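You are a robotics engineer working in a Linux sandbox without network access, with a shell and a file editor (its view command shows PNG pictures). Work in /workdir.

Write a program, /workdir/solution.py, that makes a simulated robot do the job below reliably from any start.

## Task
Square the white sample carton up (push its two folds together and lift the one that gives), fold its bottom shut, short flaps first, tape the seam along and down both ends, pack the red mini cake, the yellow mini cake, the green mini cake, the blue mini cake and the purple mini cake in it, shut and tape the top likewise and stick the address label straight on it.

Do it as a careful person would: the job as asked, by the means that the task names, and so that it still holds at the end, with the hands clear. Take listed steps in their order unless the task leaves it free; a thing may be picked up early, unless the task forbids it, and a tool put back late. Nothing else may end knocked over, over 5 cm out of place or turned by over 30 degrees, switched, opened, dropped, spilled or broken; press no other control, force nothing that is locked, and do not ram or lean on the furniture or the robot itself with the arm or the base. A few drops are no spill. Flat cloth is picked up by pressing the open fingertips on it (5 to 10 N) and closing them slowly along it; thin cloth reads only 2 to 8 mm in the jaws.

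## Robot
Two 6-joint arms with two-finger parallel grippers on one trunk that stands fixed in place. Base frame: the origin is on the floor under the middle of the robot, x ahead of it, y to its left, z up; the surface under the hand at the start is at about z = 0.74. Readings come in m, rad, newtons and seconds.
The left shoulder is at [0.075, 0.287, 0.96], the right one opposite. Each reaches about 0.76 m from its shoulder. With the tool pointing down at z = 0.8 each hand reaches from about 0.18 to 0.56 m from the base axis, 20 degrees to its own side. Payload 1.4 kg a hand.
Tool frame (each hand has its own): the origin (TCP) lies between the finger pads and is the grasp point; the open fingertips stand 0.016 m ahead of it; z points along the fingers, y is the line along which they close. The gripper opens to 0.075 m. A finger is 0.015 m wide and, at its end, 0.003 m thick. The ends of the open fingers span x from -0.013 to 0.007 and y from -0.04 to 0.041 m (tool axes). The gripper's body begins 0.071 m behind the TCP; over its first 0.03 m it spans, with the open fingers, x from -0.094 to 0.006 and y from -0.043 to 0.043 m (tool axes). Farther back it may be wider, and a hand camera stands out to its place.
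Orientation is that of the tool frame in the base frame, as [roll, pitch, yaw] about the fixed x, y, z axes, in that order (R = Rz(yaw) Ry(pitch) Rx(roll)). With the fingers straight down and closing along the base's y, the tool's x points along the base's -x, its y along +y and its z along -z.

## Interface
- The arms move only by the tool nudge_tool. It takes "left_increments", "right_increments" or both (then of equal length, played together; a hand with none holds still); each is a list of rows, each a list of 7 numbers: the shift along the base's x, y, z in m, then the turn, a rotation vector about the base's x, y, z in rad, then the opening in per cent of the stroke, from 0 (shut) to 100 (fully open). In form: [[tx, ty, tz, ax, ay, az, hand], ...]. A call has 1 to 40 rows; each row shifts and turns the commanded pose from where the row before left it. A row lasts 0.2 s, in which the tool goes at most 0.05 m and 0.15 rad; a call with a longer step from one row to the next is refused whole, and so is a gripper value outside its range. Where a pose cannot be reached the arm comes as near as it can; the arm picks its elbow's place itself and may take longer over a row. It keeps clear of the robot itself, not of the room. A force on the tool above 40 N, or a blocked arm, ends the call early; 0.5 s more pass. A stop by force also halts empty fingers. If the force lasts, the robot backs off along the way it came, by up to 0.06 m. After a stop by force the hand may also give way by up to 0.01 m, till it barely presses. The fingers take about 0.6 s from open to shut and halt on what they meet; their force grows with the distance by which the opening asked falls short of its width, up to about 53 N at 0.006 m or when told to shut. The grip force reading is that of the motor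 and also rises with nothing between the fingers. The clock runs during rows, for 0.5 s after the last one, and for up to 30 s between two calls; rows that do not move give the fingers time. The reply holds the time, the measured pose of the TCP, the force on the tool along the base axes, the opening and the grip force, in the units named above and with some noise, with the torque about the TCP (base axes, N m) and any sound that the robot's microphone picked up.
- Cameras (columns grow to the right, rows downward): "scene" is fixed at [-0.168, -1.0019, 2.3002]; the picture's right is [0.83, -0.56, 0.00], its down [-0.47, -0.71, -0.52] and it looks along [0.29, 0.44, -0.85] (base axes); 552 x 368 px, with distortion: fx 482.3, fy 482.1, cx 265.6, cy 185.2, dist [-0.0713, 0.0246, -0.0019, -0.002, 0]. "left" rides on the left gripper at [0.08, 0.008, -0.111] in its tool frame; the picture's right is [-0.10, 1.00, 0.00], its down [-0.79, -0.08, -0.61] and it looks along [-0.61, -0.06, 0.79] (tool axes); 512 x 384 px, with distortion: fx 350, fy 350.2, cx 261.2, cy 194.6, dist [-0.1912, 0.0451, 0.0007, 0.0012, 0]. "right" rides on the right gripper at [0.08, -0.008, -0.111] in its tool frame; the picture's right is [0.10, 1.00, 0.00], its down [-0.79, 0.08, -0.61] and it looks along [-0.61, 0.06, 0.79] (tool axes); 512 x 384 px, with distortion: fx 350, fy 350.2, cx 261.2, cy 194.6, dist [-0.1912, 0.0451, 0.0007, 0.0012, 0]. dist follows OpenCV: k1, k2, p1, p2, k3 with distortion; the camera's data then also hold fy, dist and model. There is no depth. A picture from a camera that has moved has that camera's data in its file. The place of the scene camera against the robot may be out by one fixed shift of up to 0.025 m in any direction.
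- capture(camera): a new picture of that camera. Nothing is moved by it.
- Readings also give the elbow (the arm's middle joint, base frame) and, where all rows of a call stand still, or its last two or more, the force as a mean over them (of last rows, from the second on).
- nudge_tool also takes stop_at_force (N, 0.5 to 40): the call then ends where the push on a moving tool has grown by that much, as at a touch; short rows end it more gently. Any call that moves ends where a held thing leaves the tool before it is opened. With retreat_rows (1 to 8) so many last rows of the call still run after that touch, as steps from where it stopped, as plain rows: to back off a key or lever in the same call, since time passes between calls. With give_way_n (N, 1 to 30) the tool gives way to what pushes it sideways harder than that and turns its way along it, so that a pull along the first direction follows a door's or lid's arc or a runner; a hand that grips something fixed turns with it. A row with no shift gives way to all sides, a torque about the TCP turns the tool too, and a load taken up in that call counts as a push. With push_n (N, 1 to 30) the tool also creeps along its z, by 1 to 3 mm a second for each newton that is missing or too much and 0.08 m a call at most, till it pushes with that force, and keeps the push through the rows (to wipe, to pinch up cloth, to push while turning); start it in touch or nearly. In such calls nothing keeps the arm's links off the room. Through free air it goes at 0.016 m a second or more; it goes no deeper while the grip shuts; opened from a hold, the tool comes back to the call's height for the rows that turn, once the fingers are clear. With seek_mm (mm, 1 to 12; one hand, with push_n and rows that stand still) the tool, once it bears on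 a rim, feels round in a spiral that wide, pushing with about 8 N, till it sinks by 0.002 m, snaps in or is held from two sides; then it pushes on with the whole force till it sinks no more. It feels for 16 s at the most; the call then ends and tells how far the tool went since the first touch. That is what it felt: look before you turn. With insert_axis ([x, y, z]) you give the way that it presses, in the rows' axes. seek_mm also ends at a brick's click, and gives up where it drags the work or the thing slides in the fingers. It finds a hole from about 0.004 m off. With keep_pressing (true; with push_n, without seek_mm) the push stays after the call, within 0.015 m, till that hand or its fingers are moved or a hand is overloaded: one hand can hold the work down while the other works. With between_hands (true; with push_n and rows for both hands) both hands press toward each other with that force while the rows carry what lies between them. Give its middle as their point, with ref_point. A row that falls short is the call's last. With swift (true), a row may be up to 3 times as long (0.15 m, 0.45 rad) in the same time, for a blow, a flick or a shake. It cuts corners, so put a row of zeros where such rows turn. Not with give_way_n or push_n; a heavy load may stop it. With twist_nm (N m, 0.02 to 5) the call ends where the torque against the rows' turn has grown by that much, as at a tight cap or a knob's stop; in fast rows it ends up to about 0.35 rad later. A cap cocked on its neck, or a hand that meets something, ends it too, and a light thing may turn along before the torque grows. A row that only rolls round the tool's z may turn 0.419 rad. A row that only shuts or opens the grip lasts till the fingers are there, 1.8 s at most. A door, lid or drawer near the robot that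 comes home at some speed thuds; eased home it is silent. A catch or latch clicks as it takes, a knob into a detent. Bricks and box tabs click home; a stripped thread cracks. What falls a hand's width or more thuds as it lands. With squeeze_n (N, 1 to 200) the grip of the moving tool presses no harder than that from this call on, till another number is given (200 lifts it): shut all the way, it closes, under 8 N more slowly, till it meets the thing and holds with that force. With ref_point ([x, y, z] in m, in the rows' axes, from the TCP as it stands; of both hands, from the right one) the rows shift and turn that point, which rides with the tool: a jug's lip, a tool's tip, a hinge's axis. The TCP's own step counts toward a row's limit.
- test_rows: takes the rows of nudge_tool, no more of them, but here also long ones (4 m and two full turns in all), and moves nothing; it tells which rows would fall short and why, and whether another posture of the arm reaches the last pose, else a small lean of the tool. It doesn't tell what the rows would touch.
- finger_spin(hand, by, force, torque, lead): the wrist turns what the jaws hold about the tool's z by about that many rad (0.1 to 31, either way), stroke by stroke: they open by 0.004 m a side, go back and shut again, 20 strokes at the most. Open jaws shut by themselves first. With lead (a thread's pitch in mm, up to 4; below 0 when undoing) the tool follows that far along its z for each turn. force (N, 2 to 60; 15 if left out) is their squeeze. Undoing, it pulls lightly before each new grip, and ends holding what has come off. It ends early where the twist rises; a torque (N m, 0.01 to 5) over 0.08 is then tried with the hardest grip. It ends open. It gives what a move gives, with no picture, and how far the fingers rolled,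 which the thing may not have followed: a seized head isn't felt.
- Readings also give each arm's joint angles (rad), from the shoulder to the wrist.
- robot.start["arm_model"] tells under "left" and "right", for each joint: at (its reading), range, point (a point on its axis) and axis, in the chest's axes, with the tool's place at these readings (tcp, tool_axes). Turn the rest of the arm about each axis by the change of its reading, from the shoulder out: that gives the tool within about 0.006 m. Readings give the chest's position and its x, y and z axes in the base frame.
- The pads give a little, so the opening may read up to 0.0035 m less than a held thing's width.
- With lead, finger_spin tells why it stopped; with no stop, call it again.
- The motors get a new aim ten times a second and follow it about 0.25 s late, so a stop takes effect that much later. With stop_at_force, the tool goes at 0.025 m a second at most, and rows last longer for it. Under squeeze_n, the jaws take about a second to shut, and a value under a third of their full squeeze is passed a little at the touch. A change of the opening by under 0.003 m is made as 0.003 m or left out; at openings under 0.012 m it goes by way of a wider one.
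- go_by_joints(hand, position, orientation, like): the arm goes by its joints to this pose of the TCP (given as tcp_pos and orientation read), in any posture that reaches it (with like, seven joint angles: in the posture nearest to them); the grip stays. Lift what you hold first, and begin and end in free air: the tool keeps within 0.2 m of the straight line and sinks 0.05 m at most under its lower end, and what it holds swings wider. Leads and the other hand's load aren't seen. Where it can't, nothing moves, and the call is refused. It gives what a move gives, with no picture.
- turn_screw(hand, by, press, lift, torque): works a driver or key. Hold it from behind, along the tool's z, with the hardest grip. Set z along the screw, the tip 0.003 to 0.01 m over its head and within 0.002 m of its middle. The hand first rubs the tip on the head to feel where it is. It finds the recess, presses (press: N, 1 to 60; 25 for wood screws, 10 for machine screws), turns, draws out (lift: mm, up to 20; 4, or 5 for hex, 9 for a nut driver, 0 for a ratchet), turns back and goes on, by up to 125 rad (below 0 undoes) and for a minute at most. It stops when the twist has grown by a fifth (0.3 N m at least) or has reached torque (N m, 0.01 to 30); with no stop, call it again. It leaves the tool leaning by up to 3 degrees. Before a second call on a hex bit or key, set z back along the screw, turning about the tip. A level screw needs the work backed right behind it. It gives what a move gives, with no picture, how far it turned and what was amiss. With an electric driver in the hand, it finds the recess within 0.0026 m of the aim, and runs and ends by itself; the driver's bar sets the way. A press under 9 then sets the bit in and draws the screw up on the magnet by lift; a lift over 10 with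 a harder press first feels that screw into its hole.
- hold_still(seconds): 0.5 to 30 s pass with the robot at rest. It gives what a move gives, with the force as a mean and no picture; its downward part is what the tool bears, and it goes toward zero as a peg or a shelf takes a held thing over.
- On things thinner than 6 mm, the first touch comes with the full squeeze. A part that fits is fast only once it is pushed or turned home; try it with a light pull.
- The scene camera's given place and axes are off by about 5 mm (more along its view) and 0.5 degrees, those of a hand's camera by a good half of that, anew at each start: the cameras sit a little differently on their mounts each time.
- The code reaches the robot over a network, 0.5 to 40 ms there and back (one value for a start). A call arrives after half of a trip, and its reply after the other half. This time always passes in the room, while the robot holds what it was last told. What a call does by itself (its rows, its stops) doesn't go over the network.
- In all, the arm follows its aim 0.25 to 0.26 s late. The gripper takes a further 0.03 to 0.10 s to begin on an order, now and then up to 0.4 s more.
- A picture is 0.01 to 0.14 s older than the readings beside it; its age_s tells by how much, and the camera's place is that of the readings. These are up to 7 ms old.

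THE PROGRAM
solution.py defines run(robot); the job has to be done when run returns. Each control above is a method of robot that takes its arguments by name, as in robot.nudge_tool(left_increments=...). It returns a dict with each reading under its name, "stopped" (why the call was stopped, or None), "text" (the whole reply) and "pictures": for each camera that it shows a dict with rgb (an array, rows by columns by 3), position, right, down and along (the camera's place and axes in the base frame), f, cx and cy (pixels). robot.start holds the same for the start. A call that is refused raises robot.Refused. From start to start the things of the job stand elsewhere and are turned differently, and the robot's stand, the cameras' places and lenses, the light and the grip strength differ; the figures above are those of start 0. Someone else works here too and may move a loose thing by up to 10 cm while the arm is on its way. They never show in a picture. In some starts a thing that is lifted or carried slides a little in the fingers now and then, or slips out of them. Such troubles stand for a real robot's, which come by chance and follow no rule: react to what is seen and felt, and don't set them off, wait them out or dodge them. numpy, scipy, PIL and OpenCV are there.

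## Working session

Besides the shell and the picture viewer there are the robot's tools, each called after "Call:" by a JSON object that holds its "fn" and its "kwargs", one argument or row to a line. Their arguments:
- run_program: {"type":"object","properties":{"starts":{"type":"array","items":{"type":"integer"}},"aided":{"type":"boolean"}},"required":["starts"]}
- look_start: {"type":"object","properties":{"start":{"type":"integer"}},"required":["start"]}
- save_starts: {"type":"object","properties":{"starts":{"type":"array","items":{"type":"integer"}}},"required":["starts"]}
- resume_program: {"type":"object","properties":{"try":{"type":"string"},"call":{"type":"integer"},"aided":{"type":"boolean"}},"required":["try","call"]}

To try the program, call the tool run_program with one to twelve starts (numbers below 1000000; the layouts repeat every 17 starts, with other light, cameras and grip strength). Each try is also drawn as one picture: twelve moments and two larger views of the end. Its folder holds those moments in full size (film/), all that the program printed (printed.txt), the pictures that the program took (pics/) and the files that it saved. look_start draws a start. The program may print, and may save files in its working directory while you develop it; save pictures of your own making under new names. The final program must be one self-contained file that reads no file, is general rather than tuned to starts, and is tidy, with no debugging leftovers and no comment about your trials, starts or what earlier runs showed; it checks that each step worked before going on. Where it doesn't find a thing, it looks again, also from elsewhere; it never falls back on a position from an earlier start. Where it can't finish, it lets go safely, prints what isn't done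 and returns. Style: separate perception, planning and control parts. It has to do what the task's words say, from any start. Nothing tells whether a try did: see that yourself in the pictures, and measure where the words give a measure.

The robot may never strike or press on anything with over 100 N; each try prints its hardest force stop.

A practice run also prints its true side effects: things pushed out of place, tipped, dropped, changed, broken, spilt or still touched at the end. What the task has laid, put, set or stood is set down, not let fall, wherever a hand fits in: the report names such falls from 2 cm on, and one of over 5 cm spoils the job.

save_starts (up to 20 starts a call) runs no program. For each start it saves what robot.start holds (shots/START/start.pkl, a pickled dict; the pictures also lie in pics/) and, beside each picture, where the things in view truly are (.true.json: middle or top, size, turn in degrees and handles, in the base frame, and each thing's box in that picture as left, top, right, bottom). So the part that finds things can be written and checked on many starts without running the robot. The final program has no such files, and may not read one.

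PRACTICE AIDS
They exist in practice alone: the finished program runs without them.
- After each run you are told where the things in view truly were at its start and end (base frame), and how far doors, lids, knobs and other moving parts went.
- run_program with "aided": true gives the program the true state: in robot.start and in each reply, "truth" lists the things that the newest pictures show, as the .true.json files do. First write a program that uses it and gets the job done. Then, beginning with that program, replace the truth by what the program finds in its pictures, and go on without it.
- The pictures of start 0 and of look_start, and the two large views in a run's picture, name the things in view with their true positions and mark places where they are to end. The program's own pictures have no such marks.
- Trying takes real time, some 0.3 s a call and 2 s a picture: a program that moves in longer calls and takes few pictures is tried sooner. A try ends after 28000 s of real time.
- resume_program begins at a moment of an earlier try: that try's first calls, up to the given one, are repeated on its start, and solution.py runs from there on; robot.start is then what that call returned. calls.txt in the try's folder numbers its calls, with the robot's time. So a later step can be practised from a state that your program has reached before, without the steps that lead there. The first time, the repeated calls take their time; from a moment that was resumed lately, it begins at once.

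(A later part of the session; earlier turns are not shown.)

```bash
cd /workdir; ls -R runs/003_start6; cut -c1-420 runs/003_start6/printed.txt | grep -v "white sample carton .*flap" | head -90; cat runs/003_start6/calls.txt
```

```text
runs/003_start6:
calls.txt
film
film.png
pics
printed.txt
solution.py

runs/003_start6/film:
00_0s.png
01_0s.png
02_0s.png
03_0s.png
04_0s.png
05_0s.png
06_2s.png
07_2s.png
08_2s.png
09_2s.png
10_2s.png
11_2s.png

runs/003_start6/pics:
000_left.json
000_left.png
000_right.json
000_right.png
000_scene.json
000_scene.png
002_right.json
002_right.png
/workdir/runs/003_start6 3.13.15 (main, Aug  5 2026, 12:25:43) [GCC 15.3.0] ['.link', 'solution.py', 'printed.txt', 'pics']
['Refused', 'start']
dict_keys(['stopped', 'text', 'time', 'left_tcp_pos', 'left_orientation', 'left_contact_force', 'left_torque', 'left_grip_width', 'left_grip_force', 'left_joint angles', 'left_elbow', 'right_tcp_pos', 'right_orientation', 'right_contact_force', 'right_torque', 'right_grip_width', 'right_grip_force', 'right_joint angles', 'right_elbow', 'chest position', 'chest axes', 'truth', 'pictures', 'arm_model'])
{'name': 'white sample carton', 'centre': [0.376, -0.136, 0.742], 'size': [0.24, 0.101, 0.004], 'yaw': -96.0, 'tilt': 0, 'foot_top_z': [0.74, 0.743]}
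{'name': 'mini cake', 'centre': [0.357, 0.289, 0.76], 'size': [0.055, 0.055, 0.04], 'yaw': 117.0, 'tilt': 0, 'foot_top_z': [0.74, 0.78]}
{'name': 'white sample carton inside', 'top': [0.332, -0.131, 0.828], 'size': [0.228, 0.158], 'yaw': -96.0}
{'name': 'mini cake', 'centre': [0.503, 0.012, 0.76], 'size': [0.055, 0.055, 0.04], 'yaw': -90.0, 'tilt': 0, 'foot_top_z': [0.74, 0.78]}
{'name': 'mini cake', 'centre': [0.316, 0.186, 0.76], 'size': [0.055, 0.055, 0.04], 'yaw': 63.0, 'tilt': 0, 'foot_top_z': [0.74, 0.78]}
{'name': 'mini cake', 'centre': [0.276, 0.281, 0.76], 'size': [0.055, 0.055, 0.04], 'yaw': 81.0, 'tilt': 0, 'foot_top_z': [0.74, 0.78]}
{'name': 'mini cake', 'centre': [0.423, 0.139, 0.76], 'size': [0.055, 0.055, 0.04], 'yaw': 176.0, 'tilt': 0, 'foot_top_z': [0.74, 0.78]}
{'name': 'address label', 'centre': [0.537, 0.115, 0.815], 'size': [0.076, 0.114, 0.0], 'yaw': -96.0, 'tilt': 0, 'foot_top_z': [0.814, 0.816]}
{'name': 'white sample carton back wall', 'centre': [0.36, -0.305, 0.752], 'moves': 'turns', 'axis': [-1.0, 0.1, 0.0], 'pivot': [0.348, -0.424, 0.75], 'now': 178.0, 'shut_open': [90.0, 0.0]}
{'name': 'red tape gun', 'centre': [0.363, -0.562, 0.769], 'size': [0.307, 0.125, 0.058], 'yaw': 4.0, 'tilt': 0, 'foot_top_z': [0.74, 0.798], 'handles': [[0.271, -0.587, 0.769]]}
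{'name': 'label feeder', 'centre': [0.563, 0.112, 0.777], 'size': [0.12, 0.118, 0.075], 'yaw': -96.0, 'tilt': 0, 'foot_top_z': [0.74, 0.815]}
{'name': 'white sample carton left wall', 'centre': [0.38, -0.101, 0.749], 'moves': 'turns', 'axis': [-1.0, 0.1, 0.0], 'pivot': [0.371, -0.185, 0.75], 'now': 2.0, 'shut_open': [90.0, 0.0]}
dict_keys(['stopped', 'text', 'time', 'left_tcp_pos', 'left_orientation', 'left_contact_force', 'left_torque', 'left_grip_width', 'left_grip_force', 'left_joint angles', 'left_elbow', 'right_tcp_pos', 'right_orientation', 'right_contact_force', 'right_torque', 'right_grip_width', 'right_grip_force', 'right_joint angles', 'right_elbow', 'chest position', 'chest axes', 'truth', 'pictures'])
time: 1.0
left_tcp_pos: [0.2913, 0.1624, 0.9961]
left_orientation: [-3.138, 0.002, 3.14]
left_contact_force: [-2.1, 0.9, -0.7]
left_torque: [0.02, -0.03, 0.03]
left_grip_width: 0.0749
left_grip_force: 0.2
left_joint angles: [0.461, 0.134, 0.0, 1.618, 1.388, 1.567, 0.459]
left_elbow: [0.1089, 0.275, 1.222]
right_tcp_pos: [0.3001, -0.5494, 0.9722]
right_orientation: [-3.131, 0.003, 3.14]
right_contact_force: [-5.4, 5.4, -2.6]
right_torque: [-0.06, -0.01, -0.06]
right_grip_width: 0.0749
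right_grip_force: 0.1
right_joint angles: [-0.717, 0.405, 0.0, 1.368, 1.361, 1.576, -0.717]
right_elbow: [0.153, -0.381, 1.203]
chest position: [0.0, -0.0, 0.9599]
chest axes: [[1.0, 0.0, 0.0], [0.0, 1.0, 0.0], [0.0, 0.0, 1.0]]
dict_keys(['stopped', 'text', 'taken', 'truth', 'pictures'])
taken
{'name': 'white sample carton', 'centre': [0.376, -0.136, 0.742], 'size': [0.24, 0.101, 0.004], 'yaw': -96.0, 'tilt': 0, 'foot_top_z': [0.74, 0.743]}
{'name': 'mini cake', 'centre': [0.357, 0.289, 0.76], 'size': [0.055, 0.055, 0.04], 'yaw': 117.0, 'tilt': 0, 'foot_top_z': [0.74, 0.78]}
{'name': 'white sample carton inside', 'top': [0.332, -0.131, 0.828], 'size': [0.228, 0.158], 'yaw': -96.0}
{'name': 'mini cake', 'centre': [0.503, 0.012, 0.76], 'size': [0.055, 0.055, 0.04], 'yaw': -90.0, 'tilt': 0, 'foot_top_z': [0.74, 0.78]}
{'name': 'mini cake', 'centre': [0.316, 0.186, 0.76], 'size': [0.055, 0.055, 0.04], 'yaw': 63.0, 'tilt': 0, 'foot_top_z': [0.74, 0.78]}
{'name': 'mini cake', 'centre': [0.276, 0.281, 0.76], 'size': [0.055, 0.055, 0.04], 'yaw': 81.0, 'tilt': 0, 'foot_top_z': [0.74, 0.78]}
{'name': 'mini cake', 'centre': [0.423, 0.139, 0.76], 'size': [0.055, 0.055, 0.04], 'yaw': 176.0, 'tilt': 0, 'foot_top_z': [0.74, 0.78]}
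{'name': 'address label', 'centre': [0.537, 0.115, 0.815], 'size': [0.076, 0.114, 0.0], 'yaw': -96.0, 'tilt': 0, 'foot_top_z': [0.814, 0.816]}
{'name': 'red tape gun', 'centre': [0.363, -0.562, 0.769], 'size': [0.307, 0.125, 0.058], 'yaw': 4.0, 'tilt': 0, 'foot_top_z': [0.74, 0.798], 'handles': [[0.271, -0.587, 0.769]]}
{'name': 'white sample carton right wall', 'centre': [0.356, -0.34, 0.745], 'moves': 'turns', 'axis': [-1.0, 0.1, 0.0], 'pivot': [0.365, -0.255, 0.743], 'now': 2.0, 'shut_open': [90.0, 0.0]}
{'name': 'white sample carton back wall', 'centre': [0.36, -0.305, 0.752], 'moves': 'turns', 'axis': [-1.0, 0.1, 0.0], 'pivot': [0.348, -0.424, 0.75], 'now': 178.0, 'shut_open': [90.0, 0.0]}
{'name': 'label feeder', 'centre': [0.563, 0.112, 0.777], 'size': [0.12, 0.118, 0.075], 'yaw': -96.0, 'tilt': 0, 'foot_top_z': [0.74, 0.815]}
dict_keys(['stopped', 'text', 'time', 'left_tcp_pos', 'left_orientation', 'left_contact_force', 'left_torque', 'left_grip_width', 'left_grip_force', 'left_joint angles', 'left_elbow', 'right_tcp_pos', 'right_orientation', 'right_contact_force', 'right_torque', 'right_grip_width', 'right_grip_force', 'right_joint angles', 'right_elbow', "right joints allow a turn about the tool's z of", 'chest position', 'chest axes',
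time: 2.1
left_tcp_pos: [0.2915, 0.1627, 0.9962]
left_orientation: [-3.138, 0.002, 3.141]
left_contact_force: [0.2, -0.2, 0.1]
left_torque: [-0.04, 0.0, 0.02]
left_grip_width: 0.0749
left_grip_force: 0.1
left_joint angles: [0.461, 0.134, 0.0, 1.618, 1.388, 1.567, 0.459]
left_elbow: [0.1089, 0.275, 1.222]
right_tcp_pos: [0.301, -0.5509, 0.9152]
right_orientation: [-3.129, 0.003, 3.14]
right_contact_force: [2.9, -2.0, 2.3]
right_torque: [0.0, 0.09, 0.0]
right_grip_width: 0.0749
right_grip_force: 0.0
right_joint angles: [-0.719, 0.426, 0.0, 1.564, 1.141, 1.578, -0.717]
right_elbow: [0.1569, -0.3851, 1.2]
right joints allow a turn about the tool's z of: [2.967, -1.222]
chest position: [0.0, -0.0, 0.9599]
chest axes: [[1.0, 0.0, 0.0], [0.0, 1.0, 0.0], [0.0, 0.0, 1.0]]
dict_keys([])
{'name': 'white sample carton', 'centre': [0.376, -0.136, 0.742], 'size': [0.24, 0.101, 0.004], 'yaw': -96.0, 'tilt': 0, 'foot_top_z': [0.74, 0.743]}
{'name': 'mini cake', 'centre': [0.357, 0.289, 0.76], 'size': [0.055, 0.055, 0.04], 'yaw': 117.0, 'tilt': 0, 'foot_top_z': [0.74, 0.78]}
{'name': 'white sample carton inside', 'top': [0.332, -0.131, 0.828], 'size': [0.228, 0.158], 'yaw': -96.0}
{'name': 'mini cake', 'centre': [0.503, 0.012, 0.76], 'size': [0.055, 0.055, 0.04], 'yaw': -90.0, 'tilt': 0, 'foot_top_z': [0.74, 0.78]}
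{'name': 'mini cake', 'centre': [0.316, 0.186, 0.76], 'size': [0.055, 0.055, 0.04], 'yaw': 63.0, 'tilt': 0, 'foot_top_z': [0.74, 0.78]}
{'name': 'mini cake', 'centre': [0.276, 0.281, 0.76], 'size': [0.055, 0.055, 0.04], 'yaw': 81.0, 'tilt': 0, 'foot_top_z': [0.74, 0.78]}
{'name': 'mini cake', 'centre': [0.423, 0.139, 0.76], 'size': [0.055, 0.055, 0.04], 'yaw': 176.0, 'tilt': 0, 'foot_top_z': [0.74, 0.78]}
{'name': 'address label', 'centre': [0.537, 0.115, 0.815], 'size': [0.076, 0.114, 0.0], 'yaw': -96.0, 'tilt': 0, 'foot_top_z': [0.814, 0.816]}
{'name': 'red tape gun', 'centre': [0.363, -0.562, 0.769], 'size': [0.307, 0.125, 0.058], 'yaw': 4.0, 'tilt': 0, 'foot_top_z': [0.74, 0.798], 'handles': [[0.271, -0.587, 0.769]]}
{'name': 'white sample carton right wall', 'centre': [0.356, -0.34, 0.745], 'moves': 'turns', 'axis': [-1.0, 0.1, 0.0], 'pivot': [0.365, -0.255, 0.743], 'now': 2.0, 'shut_open': [90.0, 0.0]}
{'name': 'white sample carton back wall', 'centre': [0.36, -0.305, 0.752], 'moves': 'turns', 'axis': [-1.0, 0.1, 0.0], 'pivot': [0.348, -0.424, 0.75], 'now': 178.0, 'shut_open': [90.0, 0.0]}
{'stopped': None, 'text': 'right hand would fall short: row 1 (row 1: joint 4 at its end (1 is at the shoulder); short by 0.354 m and 0.0 rad; no clear posture reaches the last pose from here)', 'right hand would fall short': 'row 1 (row 1: joint 4 at its end (1 is at the shoulder); short by 0.354 m and 0.0 rad; no clear posture reaches the last pose from here)', 'truth': [{'name': 'white sample carton', 'centre': [0
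1 1.0 s go_by_joints
2 1.0 s capture
3 2.1 s nudge_tool
4 2.1 s test_rows
```

View /workdir/runs/003_start6/film.png

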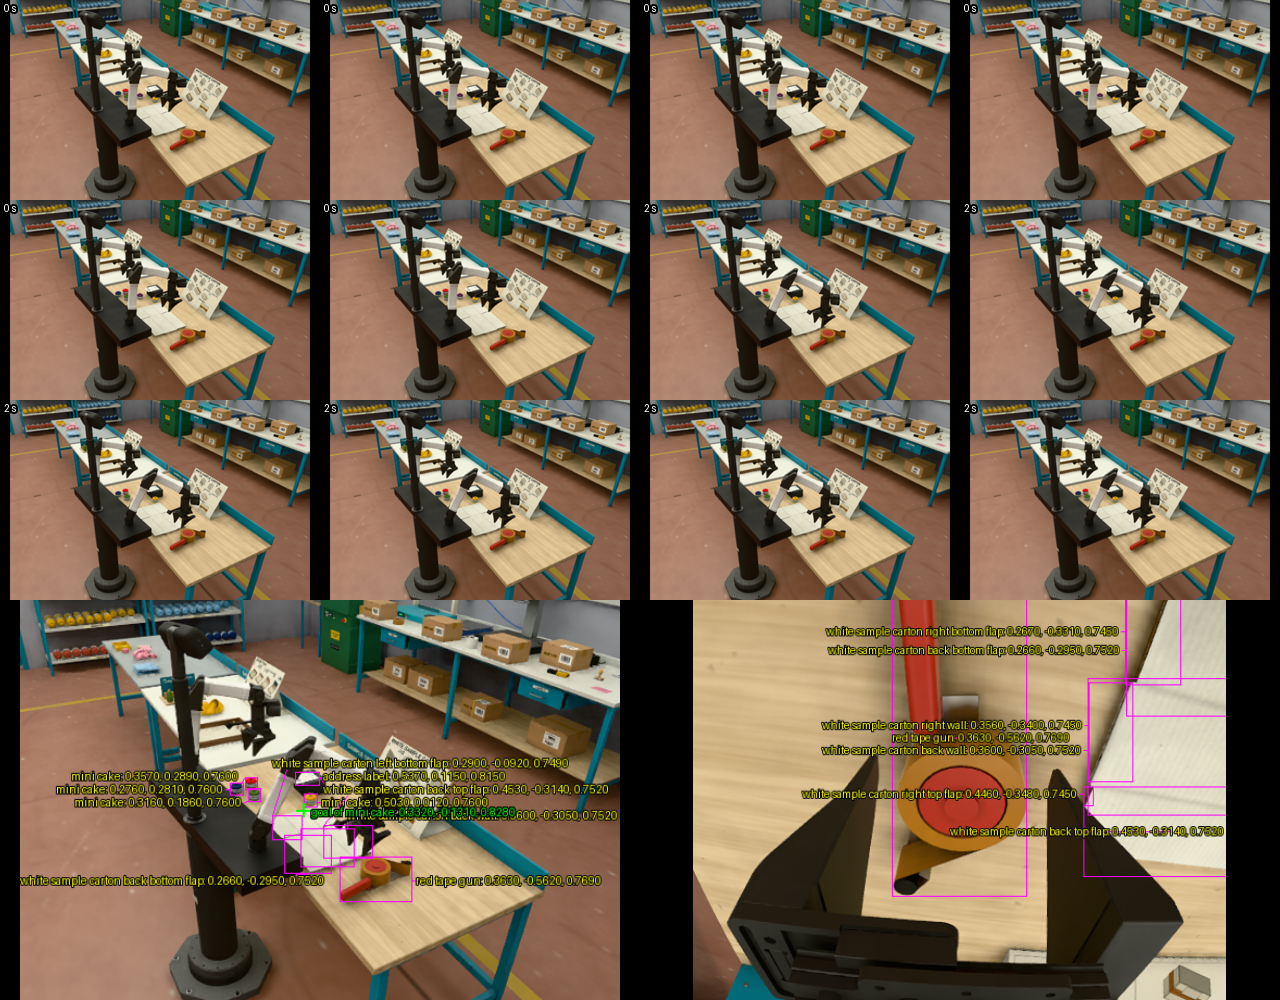

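```bash
cd /workdir
python3 -c "
import pickle, numpy as np
from scipy.spatial.transform import Rotation as R
np.set_printoptions(precision=4,suppress=True)
for s in (0,1,5):
  d=pickle.load(open(f'shots/{s}/start.pkl','rb'))
  for h in ('left','right'):
    m=d['arm_model'][h]
    P=np.array(m['point']);A=np.array(m['axis']);q=np.array(m['at']);t=np.array(m['tcp']);T=np.array(m['tool_axes']).T
    q0=np.array([0,0,0,np.pi/2,0,np.pi/2,0])
    for j in range(7):
        if j==2: continue
        r=R.from_rotvec(A[j]/np.linalg.norm(A[j])*(q0[j]-q[j])).as_matrix()
        P[j+1:]=(P[j+1:]-P[j])@r.T+P[j];A[j+1:]=A[j+1:]@r.T;t=r@(t-P[j])+P[j];T=r@T
    if s==0:
        print(h);print(np.hstack([P,A]));print(T)
    print(t)
"
```

```text
left
[[ 0.06    0.3    -0.0409  0.      0.     -1.    ]
 [ 0.08    0.2999  0.      0.0001  0.9999  0.    ]
 [ 0.08    0.2999  0.      0.      0.      0.    ]
 [ 0.08    0.3     0.264   0.0001  0.9999 -0.    ]
 [ 0.325   0.3     0.324   0.0001  0.9999 -0.    ]
 [ 0.399   0.3     0.3636  0.     -0.      0.9999]
 [ 0.4343  0.3     0.3241 -1.      0.0001 -0.    ]]
[[ 0.      0.0001  1.    ]
 [-0.      1.     -0.0001]
 [-1.     -0.0001  0.    ]]
[0.5654 0.3    0.2801]
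right
[[ 0.06   -0.3    -0.0409  0.      0.      1.    ]
 [ 0.08   -0.3     0.     -0.      1.0001  0.    ]
 [ 0.08   -0.3     0.      0.      0.      0.    ]
 [ 0.08   -0.3     0.264  -0.      1.0001  0.    ]
 [ 0.325  -0.3     0.3239 -0.      1.0001  0.    ]
 [ 0.399  -0.3     0.3635 -0.0002  0.     -1.    ]
 [ 0.4343 -0.3     0.324   1.      0.     -0.0001]]
[[-0.0001 -0.      1.    ]
 [ 0.0001  1.      0.    ]
 [-1.      0.0001 -0.0001]]
[ 0.5652 -0.3     0.28  ]
[0.5653 0.3    0.28  ]
[ 0.5653 -0.3     0.28  ]
[0.5653 0.3    0.28  ]
[ 0.5653 -0.2999  0.2801]
```

```bash
mkdir -p /workdir/dev; cd /workdir/dev; cat > kin.py <<'EOF'
import numpy as np
from scipy.spatial.transform import Rotation as Rot
PI=np.pi
EX,EY,EZ=np.eye(3)
def vec(*a): return np.array(a,float)
def unit(v): v=np.asarray(v,float); return v/np.linalg.norm(v)
def rx(a): c,s=np.cos(a),np.sin(a); return np.array([[1,0,0],[0,c,-s],[0,s,c]])
def ry(a): c,s=np.cos(a),np.sin(a); return np.array([[c,0,s],[0,1,0],[-s,0,c]])
def rz(a): c,s=np.cos(a),np.sin(a); return np.array([[c,-s,0],[s,c,0],[0,0,1]])
def expm(v): return Rot.from_rotvec(v).as_matrix()
def logm(R): return Rot.from_matrix(R).as_rotvec()
def pose(p,R=None):
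    T=np.eye(4); T[:3,3]=p
    if R is not None: T[:3,:3]=R
    return T
def inv(T):
    return pose(-T[:3,:3].T@T[:3,3],T[:3,:3].T)
def tf(T,p): return np.asarray(p,float)@T[:3,:3].T+T[:3,3]
def frame(z,x=None,y=None):
    z=unit(z)
    if x is not None:
        x=unit(np.asarray(x,float)-z*np.dot(x,z)); y=np.cross(z,x)
    else:
        y=unit(np.asarray(y,float)-z*np.dot(y,z)); x=np.cross(y,z)
    return np.column_stack([x,y,z])
SIDE={'left':1,'right':-1}
LO=vec(-2.583,-1.535,0.035,-1.535,0.035,-2.059); HI=vec(3.019,2.059,3.054,1.535,3.106,2.059)
TOOL=np.array([[0,0,1.],[0,1,0],[-1,0,0]])
def fk_all(hand,q):
    s=-SIDE[hand]
    R=rz(s*q[0]); p0=vec(0.06,-0.3*s,0.96)
    p1=p0+R@vec(0.02,0,0); a1=R[:,1]
    R=R@ry(q[1]); p2=p1+R@vec(0,0,0.264)
    R=R@ry(q[2]-PI/2); p3=p2+R@vec(0.245,0,0.06)
    R=R@ry(q[3]); p4=p3+R@vec(0.074,0,0); a4=-s*R[:,2]
    R=R@rz(-s*(q[4]-PI/2)); a5=s*R[:,0]
    R=R@rx(s*q[5])
    T=pose(p4+R@vec(0.1663,0,-0.044),R@TOOL)
    return T,np.array([p0,p1,p2,p3,p4,p4]),np.array([s*EZ,a1,a1,a1,a4,a5])
def fk(hand,q): return fk_all(hand,q)[0]
def ik(hand,T):
    s=-SIDE[hand]; R=T[:3,:3]
    w=T[:3,3]-R@vec(0.044,0,0.1663)-vec(0.06,-0.3*s,0.96)
    az=np.arctan2(w[1],w[0]); M=rz(-az)@R@TOOL.T
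    a=M[:,0]; psi=np.arcsin(np.clip(a[1],-1,1)); phi=np.arctan2(-a[2],a[0])
    if phi<-PI/2: phi+=2*PI
    N=rz(-psi)@ry(-phi)@M; roll=np.arctan2(N[2,1],N[1,1])
    r=np.hypot(w[0],w[1])-0.02-0.074*np.cos(phi); h=w[2]+0.074*np.sin(phi)
    l1,l2=0.264,np.hypot(0.245,0.06)
    c=(r*r+h*h-l1*l1-l2*l2)/(2*l1*l2)
    if abs(c)>1: return None
    b=np.arccos(c)
    q2=np.arctan2(r,h)-np.arctan2(l2*np.sin(b),l1+l2*np.cos(b))
    q3=b+np.arctan2(0.06,0.245)
    return vec(s*az,q2,q3,phi-q2-q3+PI/2,PI/2-s*psi,s*roll)
def margin(hand,T):
    q=ik(hand,T)
    if q is None: return -9.
    return min((q-LO).min(),(HI-q).min(),q[2]-0.45)
DOWN=np.diag([-1.,1,-1])
if __name__=='__main__':
    import pickle
    for s in (0,1,5):
        d=pickle.load(open(f'../shots/{s}/start.pkl','rb'))
        for h in SIDE:
            q=np.delete(d[h+'_joint angles'],2); T=fk(h,q)
            print(np.round(T[:3,3]-d[h+'_tcp_pos'],4),np.round(logm(T[:3,:3]@Rot.from_euler('xyz',d[h+'_orientation']).as_matrix().T),4),np.round(ik(h,T)-q,4))
    rng=np.random.default_rng(0)
    for h in SIDE:
        q=vec(.3,.5,1.2,.4,.8,.9); print(np.round(ik(h,fk(h,q))-q,5))
EOF
python3 kin.py
cat > rec.py <<'EOF'
import pickle, numpy as np, os
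class Rec:
    """dev wrapper: records all calls"""
    def __init__(s,robot):
        s.r=robot; s.start=robot.start; s.Refused=robot.Refused; s.n=0
        s.f=open('rec.pkl','wb'); s.dump('start',{},robot.start)
    def dump(s,name,kw,r):
        pickle.dump((s.n,name,kw,r),s.f); s.f.flush()
    def __getattr__(s,name):
        def f(**kw):
            s.n+=1
            r=getattr(s.r,name)(**kw); s.dump(name,kw,r); return r
        return f
def load(run):
    import glob
    p=glob.glob(f'/workdir/runs/{int(run):03d}_*')[0]
    out=[]
    with open(p+'/rec.pkl','rb') as f:
        while True:
            try: out.append(pickle.load(f))
            except EOFError: break
    return out
EOF
cat > ctl0.py <<'EOF'
from kin import *
class Bot:
    def __init__(s,robot):
        s.r=robot; s.take(robot.start); s.cmd={h:s.T(h) for h in SIDE}; s.grip={h:min(100,s.s[h+'_grip_width']/0.00075) for h in SIDE}
    def take(s,r):
        if 'time' in r: s.s=r
        return r
    def T(s,h): return pose(s.s[h+'_tcp_pos'],Rot.from_euler('xyz',s.s[h+'_orientation']).as_matrix())
    def goto(s,h,T):
        q=ik(h,T)
        r=s.take(s.r.go_by_joints(hand=h,position=T[:3,3].tolist(),orientation=Rot.from_matrix(T[:3,:3]).as_euler('xyz').tolist(),like=np.insert(q,2,0).tolist()))
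        s.cmd[h]=T.copy(); return r
    def rows(s,**kw): return s.take(s.r.nudge_tool(**kw))
    def cap(s,c): return s.r.capture(camera=c)['pictures'][c]
def cam_in_tool(h,st):
    p=st['pictures'][h]; C=pose(p['position'],frame(p['along'],x=p['right']))
    return inv(pose(st[h+'_tcp_pos'],Rot.from_euler('xyz',st[h+'_orientation']).as_matrix()))@C
EOF
cat > exp1.py <<'EOF'
from ctl0 import *
from rec import Rec
import time
def run(robot):
    robot=Rec(robot); b=Bot(robot); log=open('log.txt','w')
    def show(tag,h='right'):
        print(tag,b.s['time'],b.s[h+'_tcp_pos'],b.s[h+'_orientation'],b.s[h+'_contact_force'],b.s['stopped'],file=log)
    t0=time.time()
    b.goto('right',pose([0.35,-0.35,0.9],DOWN)); show('goto')
    for k in range(3): b.rows(right_increments=[[0,0,0,0,0,0,100]]); show('zero')
    for k in range(3):
        b.rows(right_increments=[[0.02,0,0,0,0,0,100]]); show('+x20')
        b.rows(right_increments=[[0.02,0,0,0,0,0,100]]); show('+x20')
        b.rows(right_increments=[[-0.04,0,0,0,0,0,100]]); show('-x40')
    for k in range(6): b.rows(right_increments=[[0,0.002,0,0,0,0,100]]); show('+y2')
    for k in range(6): b.rows(right_increments=[[0,0,-0.002,0,0,0,100]]); show('-z2')
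    for k in range(6): b.rows(right_increments=[[0,0,0.002,0,0,0,100]]); show('+z2')
    print('t',time.time()-t0,file=log)
    g=[t for t in robot.start['truth'] if 'gun' in t['name']][0]
    c=np.array(g['centre']); CT=cam_in_tool('right',robot.start)
    rng=np.random.default_rng(0)
    for tgt,d,dist in [(c,(0,0,-1),0.33),(c+vec(.08,0,0),(0,0,-1),0.25),(c+vec(-.03,0,0),(0,0,-1),0.25),(c,(0.5,0,-1),0.3),(c+vec(.05,0,0),(0,-0.8,-1),0.28),(c+vec(.05,0,0),(0,0.8,-1),0.28),(c+vec(.05,0,0),(0.0,-1.4,-1),0.3),(c+vec(.05,0,0),(0.0,1.4,-1),0.3),(c+vec(.1,0,0),(-0.4,0.0,-1),0.25)]:
        best=None
        for k in range(3000):
            dd=unit(unit(d)+rng.normal(size=3)*0.06)
            Rc=frame(dd,x=rng.normal(size=3))@rx(-0.2)
            T=pose(tgt-dd*dist,Rc)@inv(CT)
            m=margin('right',T)
            low=min(tf(T,p)[2] for p in [(0,.04,.016),(0,-.04,.016),(-.094,.05,-.07),(-.094,-.05,-.07),(-.09,0,-.2)])
            if low<0.83: continue
            if best is None or m>best[0]: best=(m,T)
        print(d,best and best[0],file=log)
        if best and best[0]>0.03:
            try:
                b.goto('right',best[1]); b.rows(right_increments=[[0,0,0,0,0,0,100]]); b.cap('right')
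            except robot.Refused as e: print(e,file=log)
    print('t',time.time()-t0,file=log)
EOF
cat > ../solution.py <<'EOF'
import sys
sys.path.insert(0,'/workdir/dev')
from exp1 import run
EOF
```

```text
[-0.     -0.0002  0.0002] [-0.0004 -0.0001 -0.0014] [ 0. -0.  0. -0.  0. -0.]
[-0.     -0.     -0.0003] [ 0.0001 -0.0023  0.0004] [-0.  0. -0.  0.  0. -0.]
[-0.0001 -0.0001 -0.0002] [-0.0007 -0.0012  0.0025] [ 0. -0. -0.  0.  0.  0.]
[0.0004 0.0003 0.0007] [-0.0003 -0.0018 -0.0004] [ 0. -0.  0. -0.  0. -0.]
[ 0.0002 -0.0002 -0.0001] [-0.001  -0.0004 -0.0016] [-0. -0.  0.  0.  0. -0.]
[0.0005 0.0001 0.0001] [ 0.0003 -0.0021  0.0004] [-0. -0.  0.  0.  0. -0.]
[ 0.  0.  0. -0.  0.  0.]
[ 0.  0.  0. -0.  0.  0.]
```

Call:
{"fn": "run_program", "kwargs": {
  "starts": [6],
  "aided": true
}}

```text
start 6: the program ran to its end; ended at 41 s after 55 calls; force stops 0; side effects: none; picture: runs/004_start6/film.png
truly, at the start (base frame, m): white sample carton middle [0.376, -0.136, 0.742], turned -96.0 degrees; mini cake middle [0.357, 0.289, 0.76], turned 117.0 degrees; white sample carton inside top [0.332, -0.131, 0.828], turned -96.0 degrees; mini cake middle [0.503, 0.012, 0.76], turned -90.0 degrees; mini cake middle [0.316, 0.186, 0.76], turned 63.0 degrees; mini cake middle [0.276, 0.281, 0.76], turned 81.0 degrees; mini cake middle [0.423, 0.139, 0.76], turned 176.0 degrees; address label middle [0.537, 0.115, 0.815], turned -96.0 degrees; white sample carton right bottom flap middle [0.267, -0.331, 0.745], turned to -0.0 degrees (shut 90.0, open 0.0); white sample carton back bottom flap middle [0.266, -0.295, 0.752], turned to 0.0 degrees (shut 90.0, open 0.0); white sample carton back wall middle [0.36, -0.305, 0.752], turned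 to 178.0 degrees (shut 90.0, open 0.0); red tape gun middle [0.363, -0.562, 0.769], turned 4.0 degrees; white sample carton back top flap middle [0.453, -0.314, 0.752], turned to 0.0 degrees (shut 90.0, open 0.0); white sample carton left bottom flap middle [0.29, -0.092, 0.749], turned to 0.0 degrees (shut 90.0, open 0.0); label feeder middle [0.563, 0.112, 0.777], turned -96.0 degrees; white sample carton left wall middle [0.38, -0.101, 0.749], turned to 2.0 degrees (shut 90.0, open 0.0)
truly, at the end (base frame, m): white sample carton middle [0.376, -0.136, 0.742], turned -96.0 degrees; mini cake middle [0.357, 0.289, 0.76], turned 117.0 degrees; white sample carton inside top [0.332, -0.131, 0.828], turned -96.0 degrees; mini cake middle [0.503, 0.012, 0.76], turned -90.0 degrees; mini cake middle [0.316, 0.186, 0.76], turned 63.0 degrees; mini cake middle [0.276, 0.281, 0.76], turned 81.0 degrees; mini cake middle [0.423, 0.139, 0.76], turned 176.0 degrees; address label middle [0.537, 0.115, 0.815], turned -96.0 degrees; red tape gun middle [0.363, -0.562, 0.769], turned 4.0 degrees; white sample carton right top flap middle [0.446, -0.348, 0.745], turned to -0.0 degrees (shut 90.0, open 0.0); white sample carton back top flap middle [0.453, -0.314, 0.752], turned to 0.0 degrees (shut 90.0, open 0.0); white sample carton back wall middle [0.36, -0.305, 0.752], turned to 178.0 degrees (shut 90.0, open 0.0); white sample carton right bottom flap middle [0.267, -0.331, 0.745], turned to -0.0 degrees (shut 90.0, open 0.0); white sample carton back bottom flap middle [0.266, -0.295, 0.752], turned to 0.0 degrees (shut 90.0, open 0.0); white sample carton left bottom flap middle [0.29, -0.092, 0.749], turned to 0.0 degrees (shut 90.0, open 0.0); label feeder middle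 [0.563, 0.112, 0.777], turned -96.0 degrees
truly, parts that move: white sample carton right bottom flap turns from 90 (shut) to 0 (open) degrees: -0 at the start, -0 to -0 on the way, -0 at the end; white sample carton back bottom flap turns from 90 (shut) to 0 (open) degrees: 0 at the start, 0 to 0 on the way, 0 at the end; white sample carton back wall turns from 90 (shut) to 0 (open) degrees: 178 at the start, 178 to 178 on the way, 178 at the end; white sample carton back top flap turns from 90 (shut) to 0 (open) degrees: 0 at the start, 0 to 0 on the way, 0 at the end; white sample carton left bottom flap turns from 90 (shut) to 0 (open) degrees: 0 at the start, 0 to 0 on the way, 0 at the end; white sample carton left wall turns from 90 (shut) to 0 (open) degrees: 2 at the start, 2 to 2 on the way, 2 at the end; white sample carton front bottom flap turns from 90 (shut) to 0 (open) degrees: 0 at the start, 0 to 0 on the way, 0 at the end; white sample carton front top flap turns from 90 (shut) to 0 (open) degrees: 0 at the start, 0 to 0 on the way, 0 at the end
```

```bash
cd /workdir; cat runs/004_start6/log.txt; cat > dev/mont.py <<'EOF'
import sys,glob,cv2,numpy as np
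# usage: mont.py run pattern cols scale [first last]
run=glob.glob(f'/workdir/runs/{int(sys.argv[1]):03d}_*')[0]
fs=sorted(glob.glob(run+'/'+sys.argv[2]+'.png')); cols=int(sys.argv[3]); sc=float(sys.argv[4])
if len(sys.argv)>5: fs=fs[int(sys.argv[5]):(int(sys.argv[6]) if len(sys.argv)>6 else None)]
ims=[]
for f in fs:
    im=cv2.imread(f); im=cv2.resize(im,None,fx=sc,fy=sc,interpolation=cv2.INTER_AREA if sc<1 else cv2.INTER_CUBIC)
    cv2.putText(im,f.split('/')[-1][:-4],(3,14),0,0.5,(0,255,255),1); ims.append(im)
H=max(i.shape[0] for i in ims);W=max(i.shape[1] for i in ims)
ims=[np.pad(i,((0,H-i.shape[0]),(0,W-i.shape[1]),(0,0))) for i in ims]
while len(ims)%cols: ims.append(np.zeros_like(ims[0]))
cv2.imwrite('/workdir/tmp/m.png',np.vstack([np.hstack(ims[i:i+cols]) for i in range(0,len(ims),cols)]))
print(len(fs))
EOF
python3 dev/mont.py 4 'pics/*right' 3 1.1 1
```

```text
goto 0.9 [0.3514, -0.3513, 0.9039] [-3.138, 0.017, -3.136] [-0.1, -0.6, 2.1] None
zero 1.6 [0.3514, -0.351, 0.9038] [-3.14, 0.016, -3.135] [-0.1, -0.7, 1.8] None
zero 2.3 [0.3514, -0.351, 0.9038] [-3.14, 0.016, -3.135] [-0.3, -0.3, 1.3] None
zero 3.1 [0.3514, -0.351, 0.9038] [-3.14, 0.016, -3.135] [-0.6, -0.1, 0.4] None
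+x20 3.8 [0.3679, -0.352, 0.9013] [-3.141, 0.009, -3.138] [-7.6, -0.5, -1.5] None
+x20 4.6 [0.3887, -0.3517, 0.9005] [-3.14, 0.014, -3.138] [-7.5, 0.3, -0.7] None
-x40 5.3 [0.3505, -0.3492, 0.8981] [3.14, -0.01, -3.138] [3.1, 0.2, -0.7] None
+x20 6.0 [0.3695, -0.3517, 0.9016] [3.141, 0.005, -3.138] [-5.3, 1.1, -1.7] None
+x20 6.7 [0.3894, -0.3513, 0.9013] [-3.142, 0.007, -3.138] [-6.5, 0.2, -0.9] None
-x40 7.4 [0.3519, -0.3485, 0.8985] [3.14, -0.009, -3.138] [4.6, -0.2, 0.4] None
+x20 8.2 [0.3694, -0.3499, 0.9009] [3.141, 0.005, -3.136] [-5.4, 0.9, -1.1] None
+x20 8.9 [0.3887, -0.3511, 0.9005] [3.141, 0.005, -3.138] [-7.7, 0.2, -1.9] None
-x40 9.6 [0.3502, -0.3485, 0.8981] [3.14, -0.011, -3.138] [7.8, 0.0, 0.3] None
+y2 10.3 [0.3495, -0.3478, 0.8978] [3.14, -0.012, -3.138] [3.7, -0.6, -0.7] None
+y2 11.0 [0.3491, -0.3465, 0.898] [3.14, -0.012, -3.136] [0.0, -0.3, -0.3] None
+y2 11.7 [0.3493, -0.3449, 0.8979] [3.14, -0.012, -3.138] [3.2, -0.2, -0.7] None
+y2 12.4 [0.3495, -0.3436, 0.8979] [3.14, -0.012, -3.138] [2.9, -2.2, -0.6] None
+y2 13.2 [0.3496, -0.3412, 0.8981] [3.14, -0.012, -3.138] [7.6, -2.3, 0.6] None
+y2 13.9 [0.3499, -0.3396, 0.898] [3.14, -0.012, -3.138] [3.0, -2.0, -0.4] None
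-z2 14.6 [0.349, -0.3393, 0.896] [3.14, -0.014, -3.138] [0.1, -2.0, -0.2] None
-z2 15.3 [0.35, -0.3391, 0.8953] [3.14, -0.009, -3.138] [2.0, -0.7, 0.8] None
-z2 16.0 [0.3505, -0.3391, 0.8946] [3.14, -0.005, -3.138] [2.6, -0.9, 0.3] None
-z2 16.7 [0.3503, -0.3389, 0.8929] [3.14, -0.005, -3.138] [2.7, -1.4, 1.7] None
-z2 17.4 [0.3498, -0.3391, 0.8904] [3.14, -0.004, -3.138] [-0.6, -0.1, 0.3] None
-z2 18.1 [0.3505, -0.3398, 0.89] [3.142, 0.002, -3.14] [3.5, -0.1, 1.5] None
+z2 18.9 [0.3503, -0.3393, 0.8901] [3.142, 0.0, -3.14] [0.6, -1.3, 0.6] None
+z2 19.6 [0.3502, -0.3389, 0.8904] [3.142, -0.002, -3.138] [-0.1, -0.2, -0.6] None
+z2 20.3 [0.3489, -0.3389, 0.8905] [3.14, -0.007, -3.138] [-1.1, 0.8, -1.8] None
+z2 21.0 [0.3483, -0.3389, 0.892] [3.14, -0.01, -3.138] [-1.5, -0.7, -1.4] None
+z2 21.7 [0.3477, -0.3385, 0.893] [3.14, -0.014, -3.138] [-0.8, 0.1, -1.6] None
+z2 22.4 [0.348, -0.3387, 0.895] [3.14, -0.016, -3.14] [-0.4, 0.5, -1.7] None
t 24.56041431427002
(0, 0, -1) 0.5753383421244567
(0, 0, -1) 0.6076514383597571
(0, 0, -1) 0.749227880349989
(0.5, 0, -1) 0.8813752386542677
(0, -0.8, -1) 0.8293553673060141
(0, 0.8, -1) 0.08669653449956338
(0.0, -1.4, -1) 0.8891945445386698
(0.0, 1.4, -1) -0.3654311055871551
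(-0.4, 0.0, -1) 0.2951517883878536
t 49.59331655502319
8
```

View /workdir/tmp/m.png

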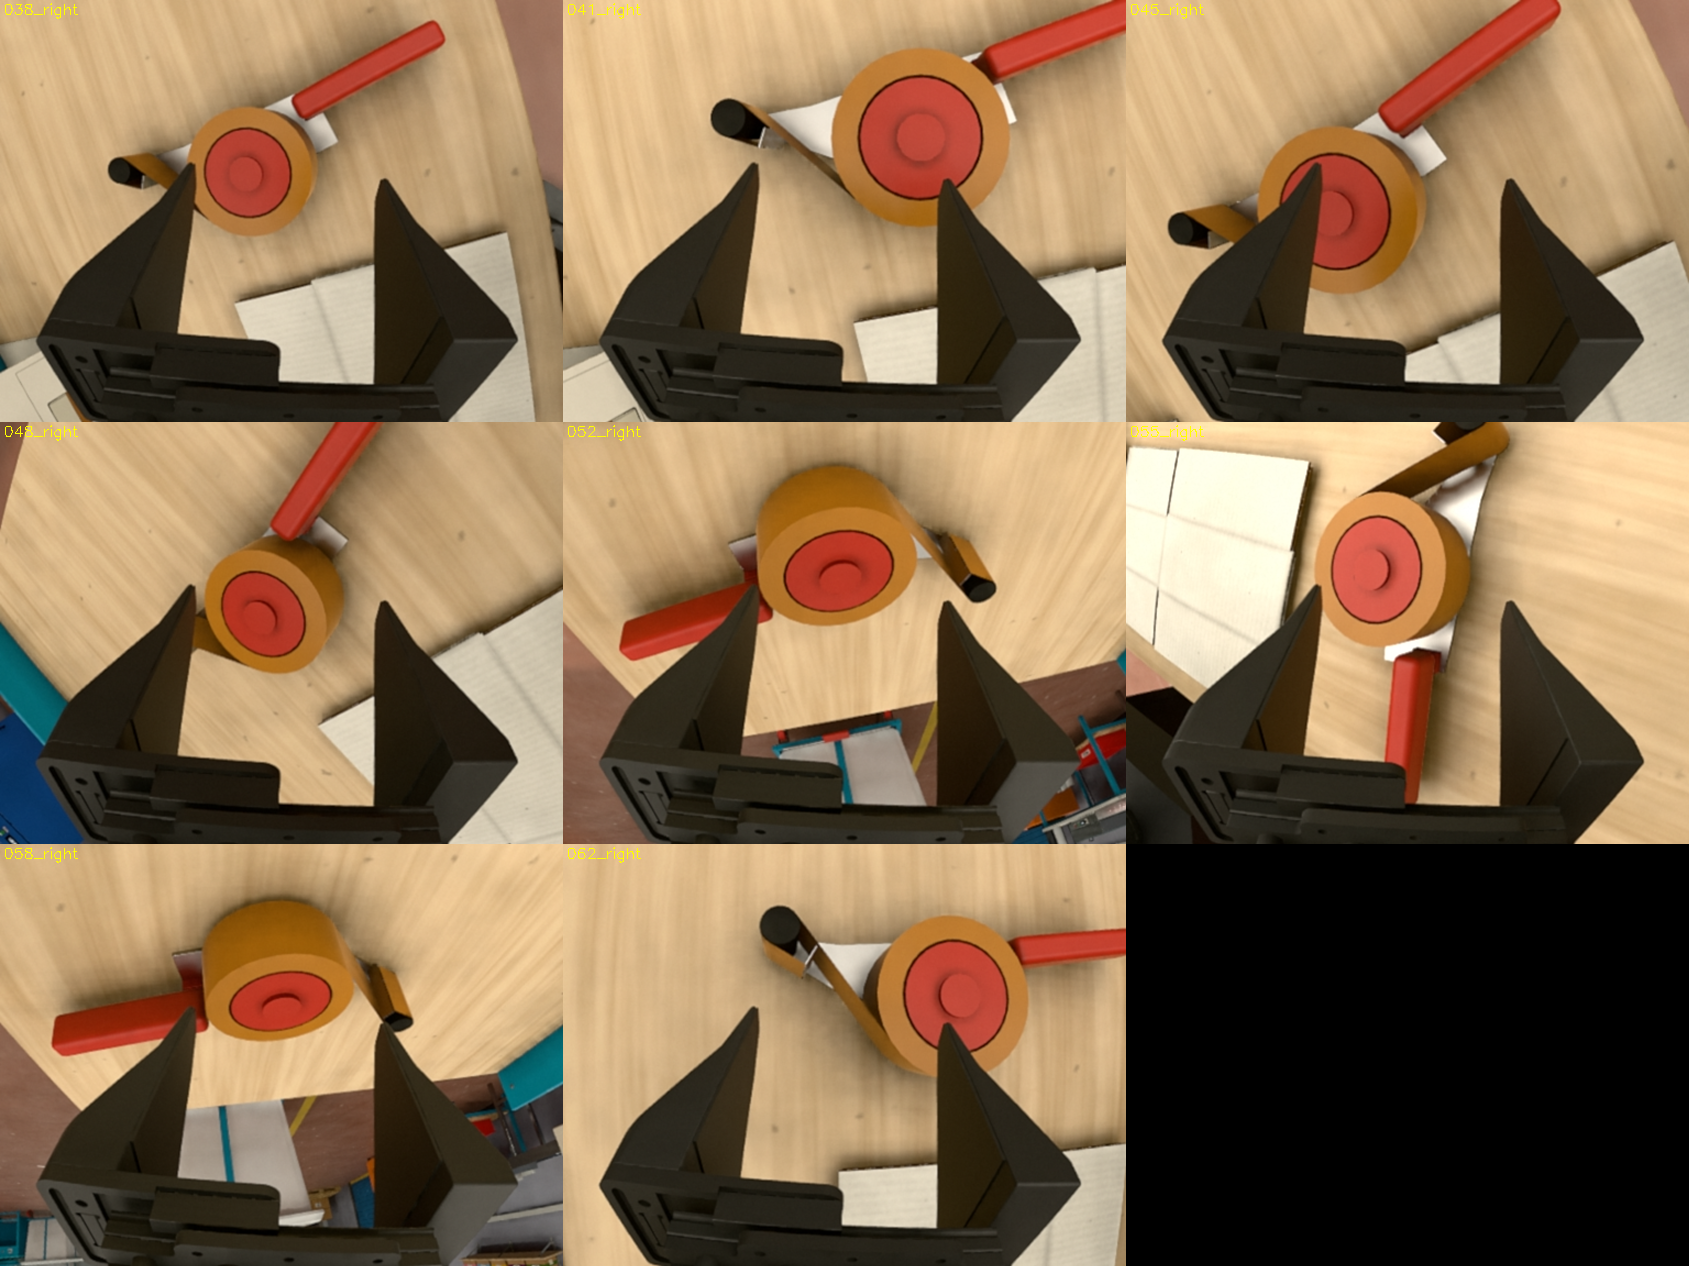

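```bash
cd /workdir; python3 -c "
import cv2,numpy as np
def C(n,x,y,r=45):
    im=cv2.imread(f'runs/004_start6/pics/{n:03d}_right.png'); im=np.pad(im,((60,60),(60,60),(0,0)))
    return cv2.resize(im[y-r+60:y+r+60,x-r+60:x+r+60],None,fx=5,fy=5,interpolation=cv2.INTER_CUBIC)
a=np.hstack([C(41,170,112),C(62,210,90),C(45,70,208)]);b=np.hstack([C(52,365,135),C(58,350,135),C(55,320,25)])
cv2.imwrite('tmp/m.png',np.vstack([a,b]))"
```

```text
(no output)
```

View /workdir/tmp/m.png

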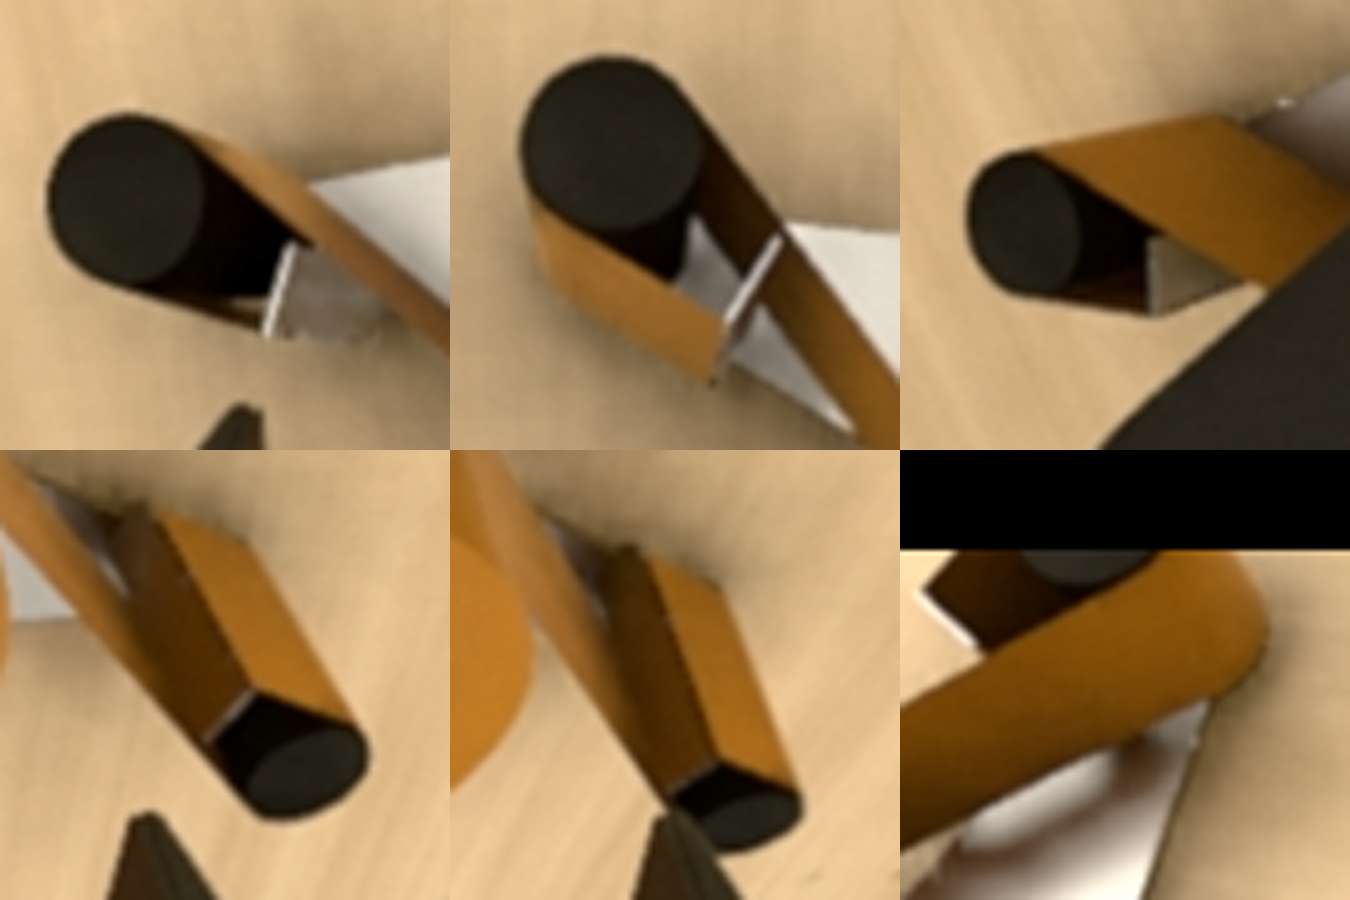

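```bash
cd /workdir/dev; cat > exp2.py <<'EOF'
from ctl0 import *
from rec import Rec
import time
PTS=[(0,.04,.016),(0,-.04,.016),(-.094,.05,-.07),(-.094,-.05,-.07),(-.09,0,-.2),(0.1,0,-.111)]
def run(robot):
    robot=Rec(robot); b=Bot(robot); log=open('log.txt','w')
    g=[t for t in robot.start['truth'] if 'back wall' in t['name']][0]
    c=np.array(g['centre'])+vec(0,0.15,0)
    rng=np.random.default_rng(0)
    b.goto('left',pose([0.25,0.45,1.0],DOWN))
    for h in ('right','left'):
        CT=cam_in_tool(h,robot.start); n=0
        while n<26:
            tgt=c+vec(*rng.uniform(-.12,.12,2),0)+(vec(0,0.12,0) if h=='left' else 0)
            d=unit(vec(*rng.uniform(-.9,.9,2),-1)); dist=rng.uniform(.27,.42)
            T=pose(tgt-d*dist,frame(d,x=rng.normal(size=3))@rx(-0.25))@inv(CT)
            P=tf(T,PTS)
            if P[:,2].min()<0.88 or P[:,0].max()>0.52 or P[:,0].min()<0.2 or margin(h,T)<0.1: continue
            try:
                b.goto(h,T); b.rows(**{h+'_increments':[[0,0,0,0,0,0,100]]}); b.cap(h); n+=1
            except robot.Refused as e: print(e,file=log)
        b.goto(h,pose([0.25,0.55*SIDE[h],1.0],DOWN))
EOF
sed -i 's/exp1/exp2/' ../solution.py
```

```text
(no output)
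```

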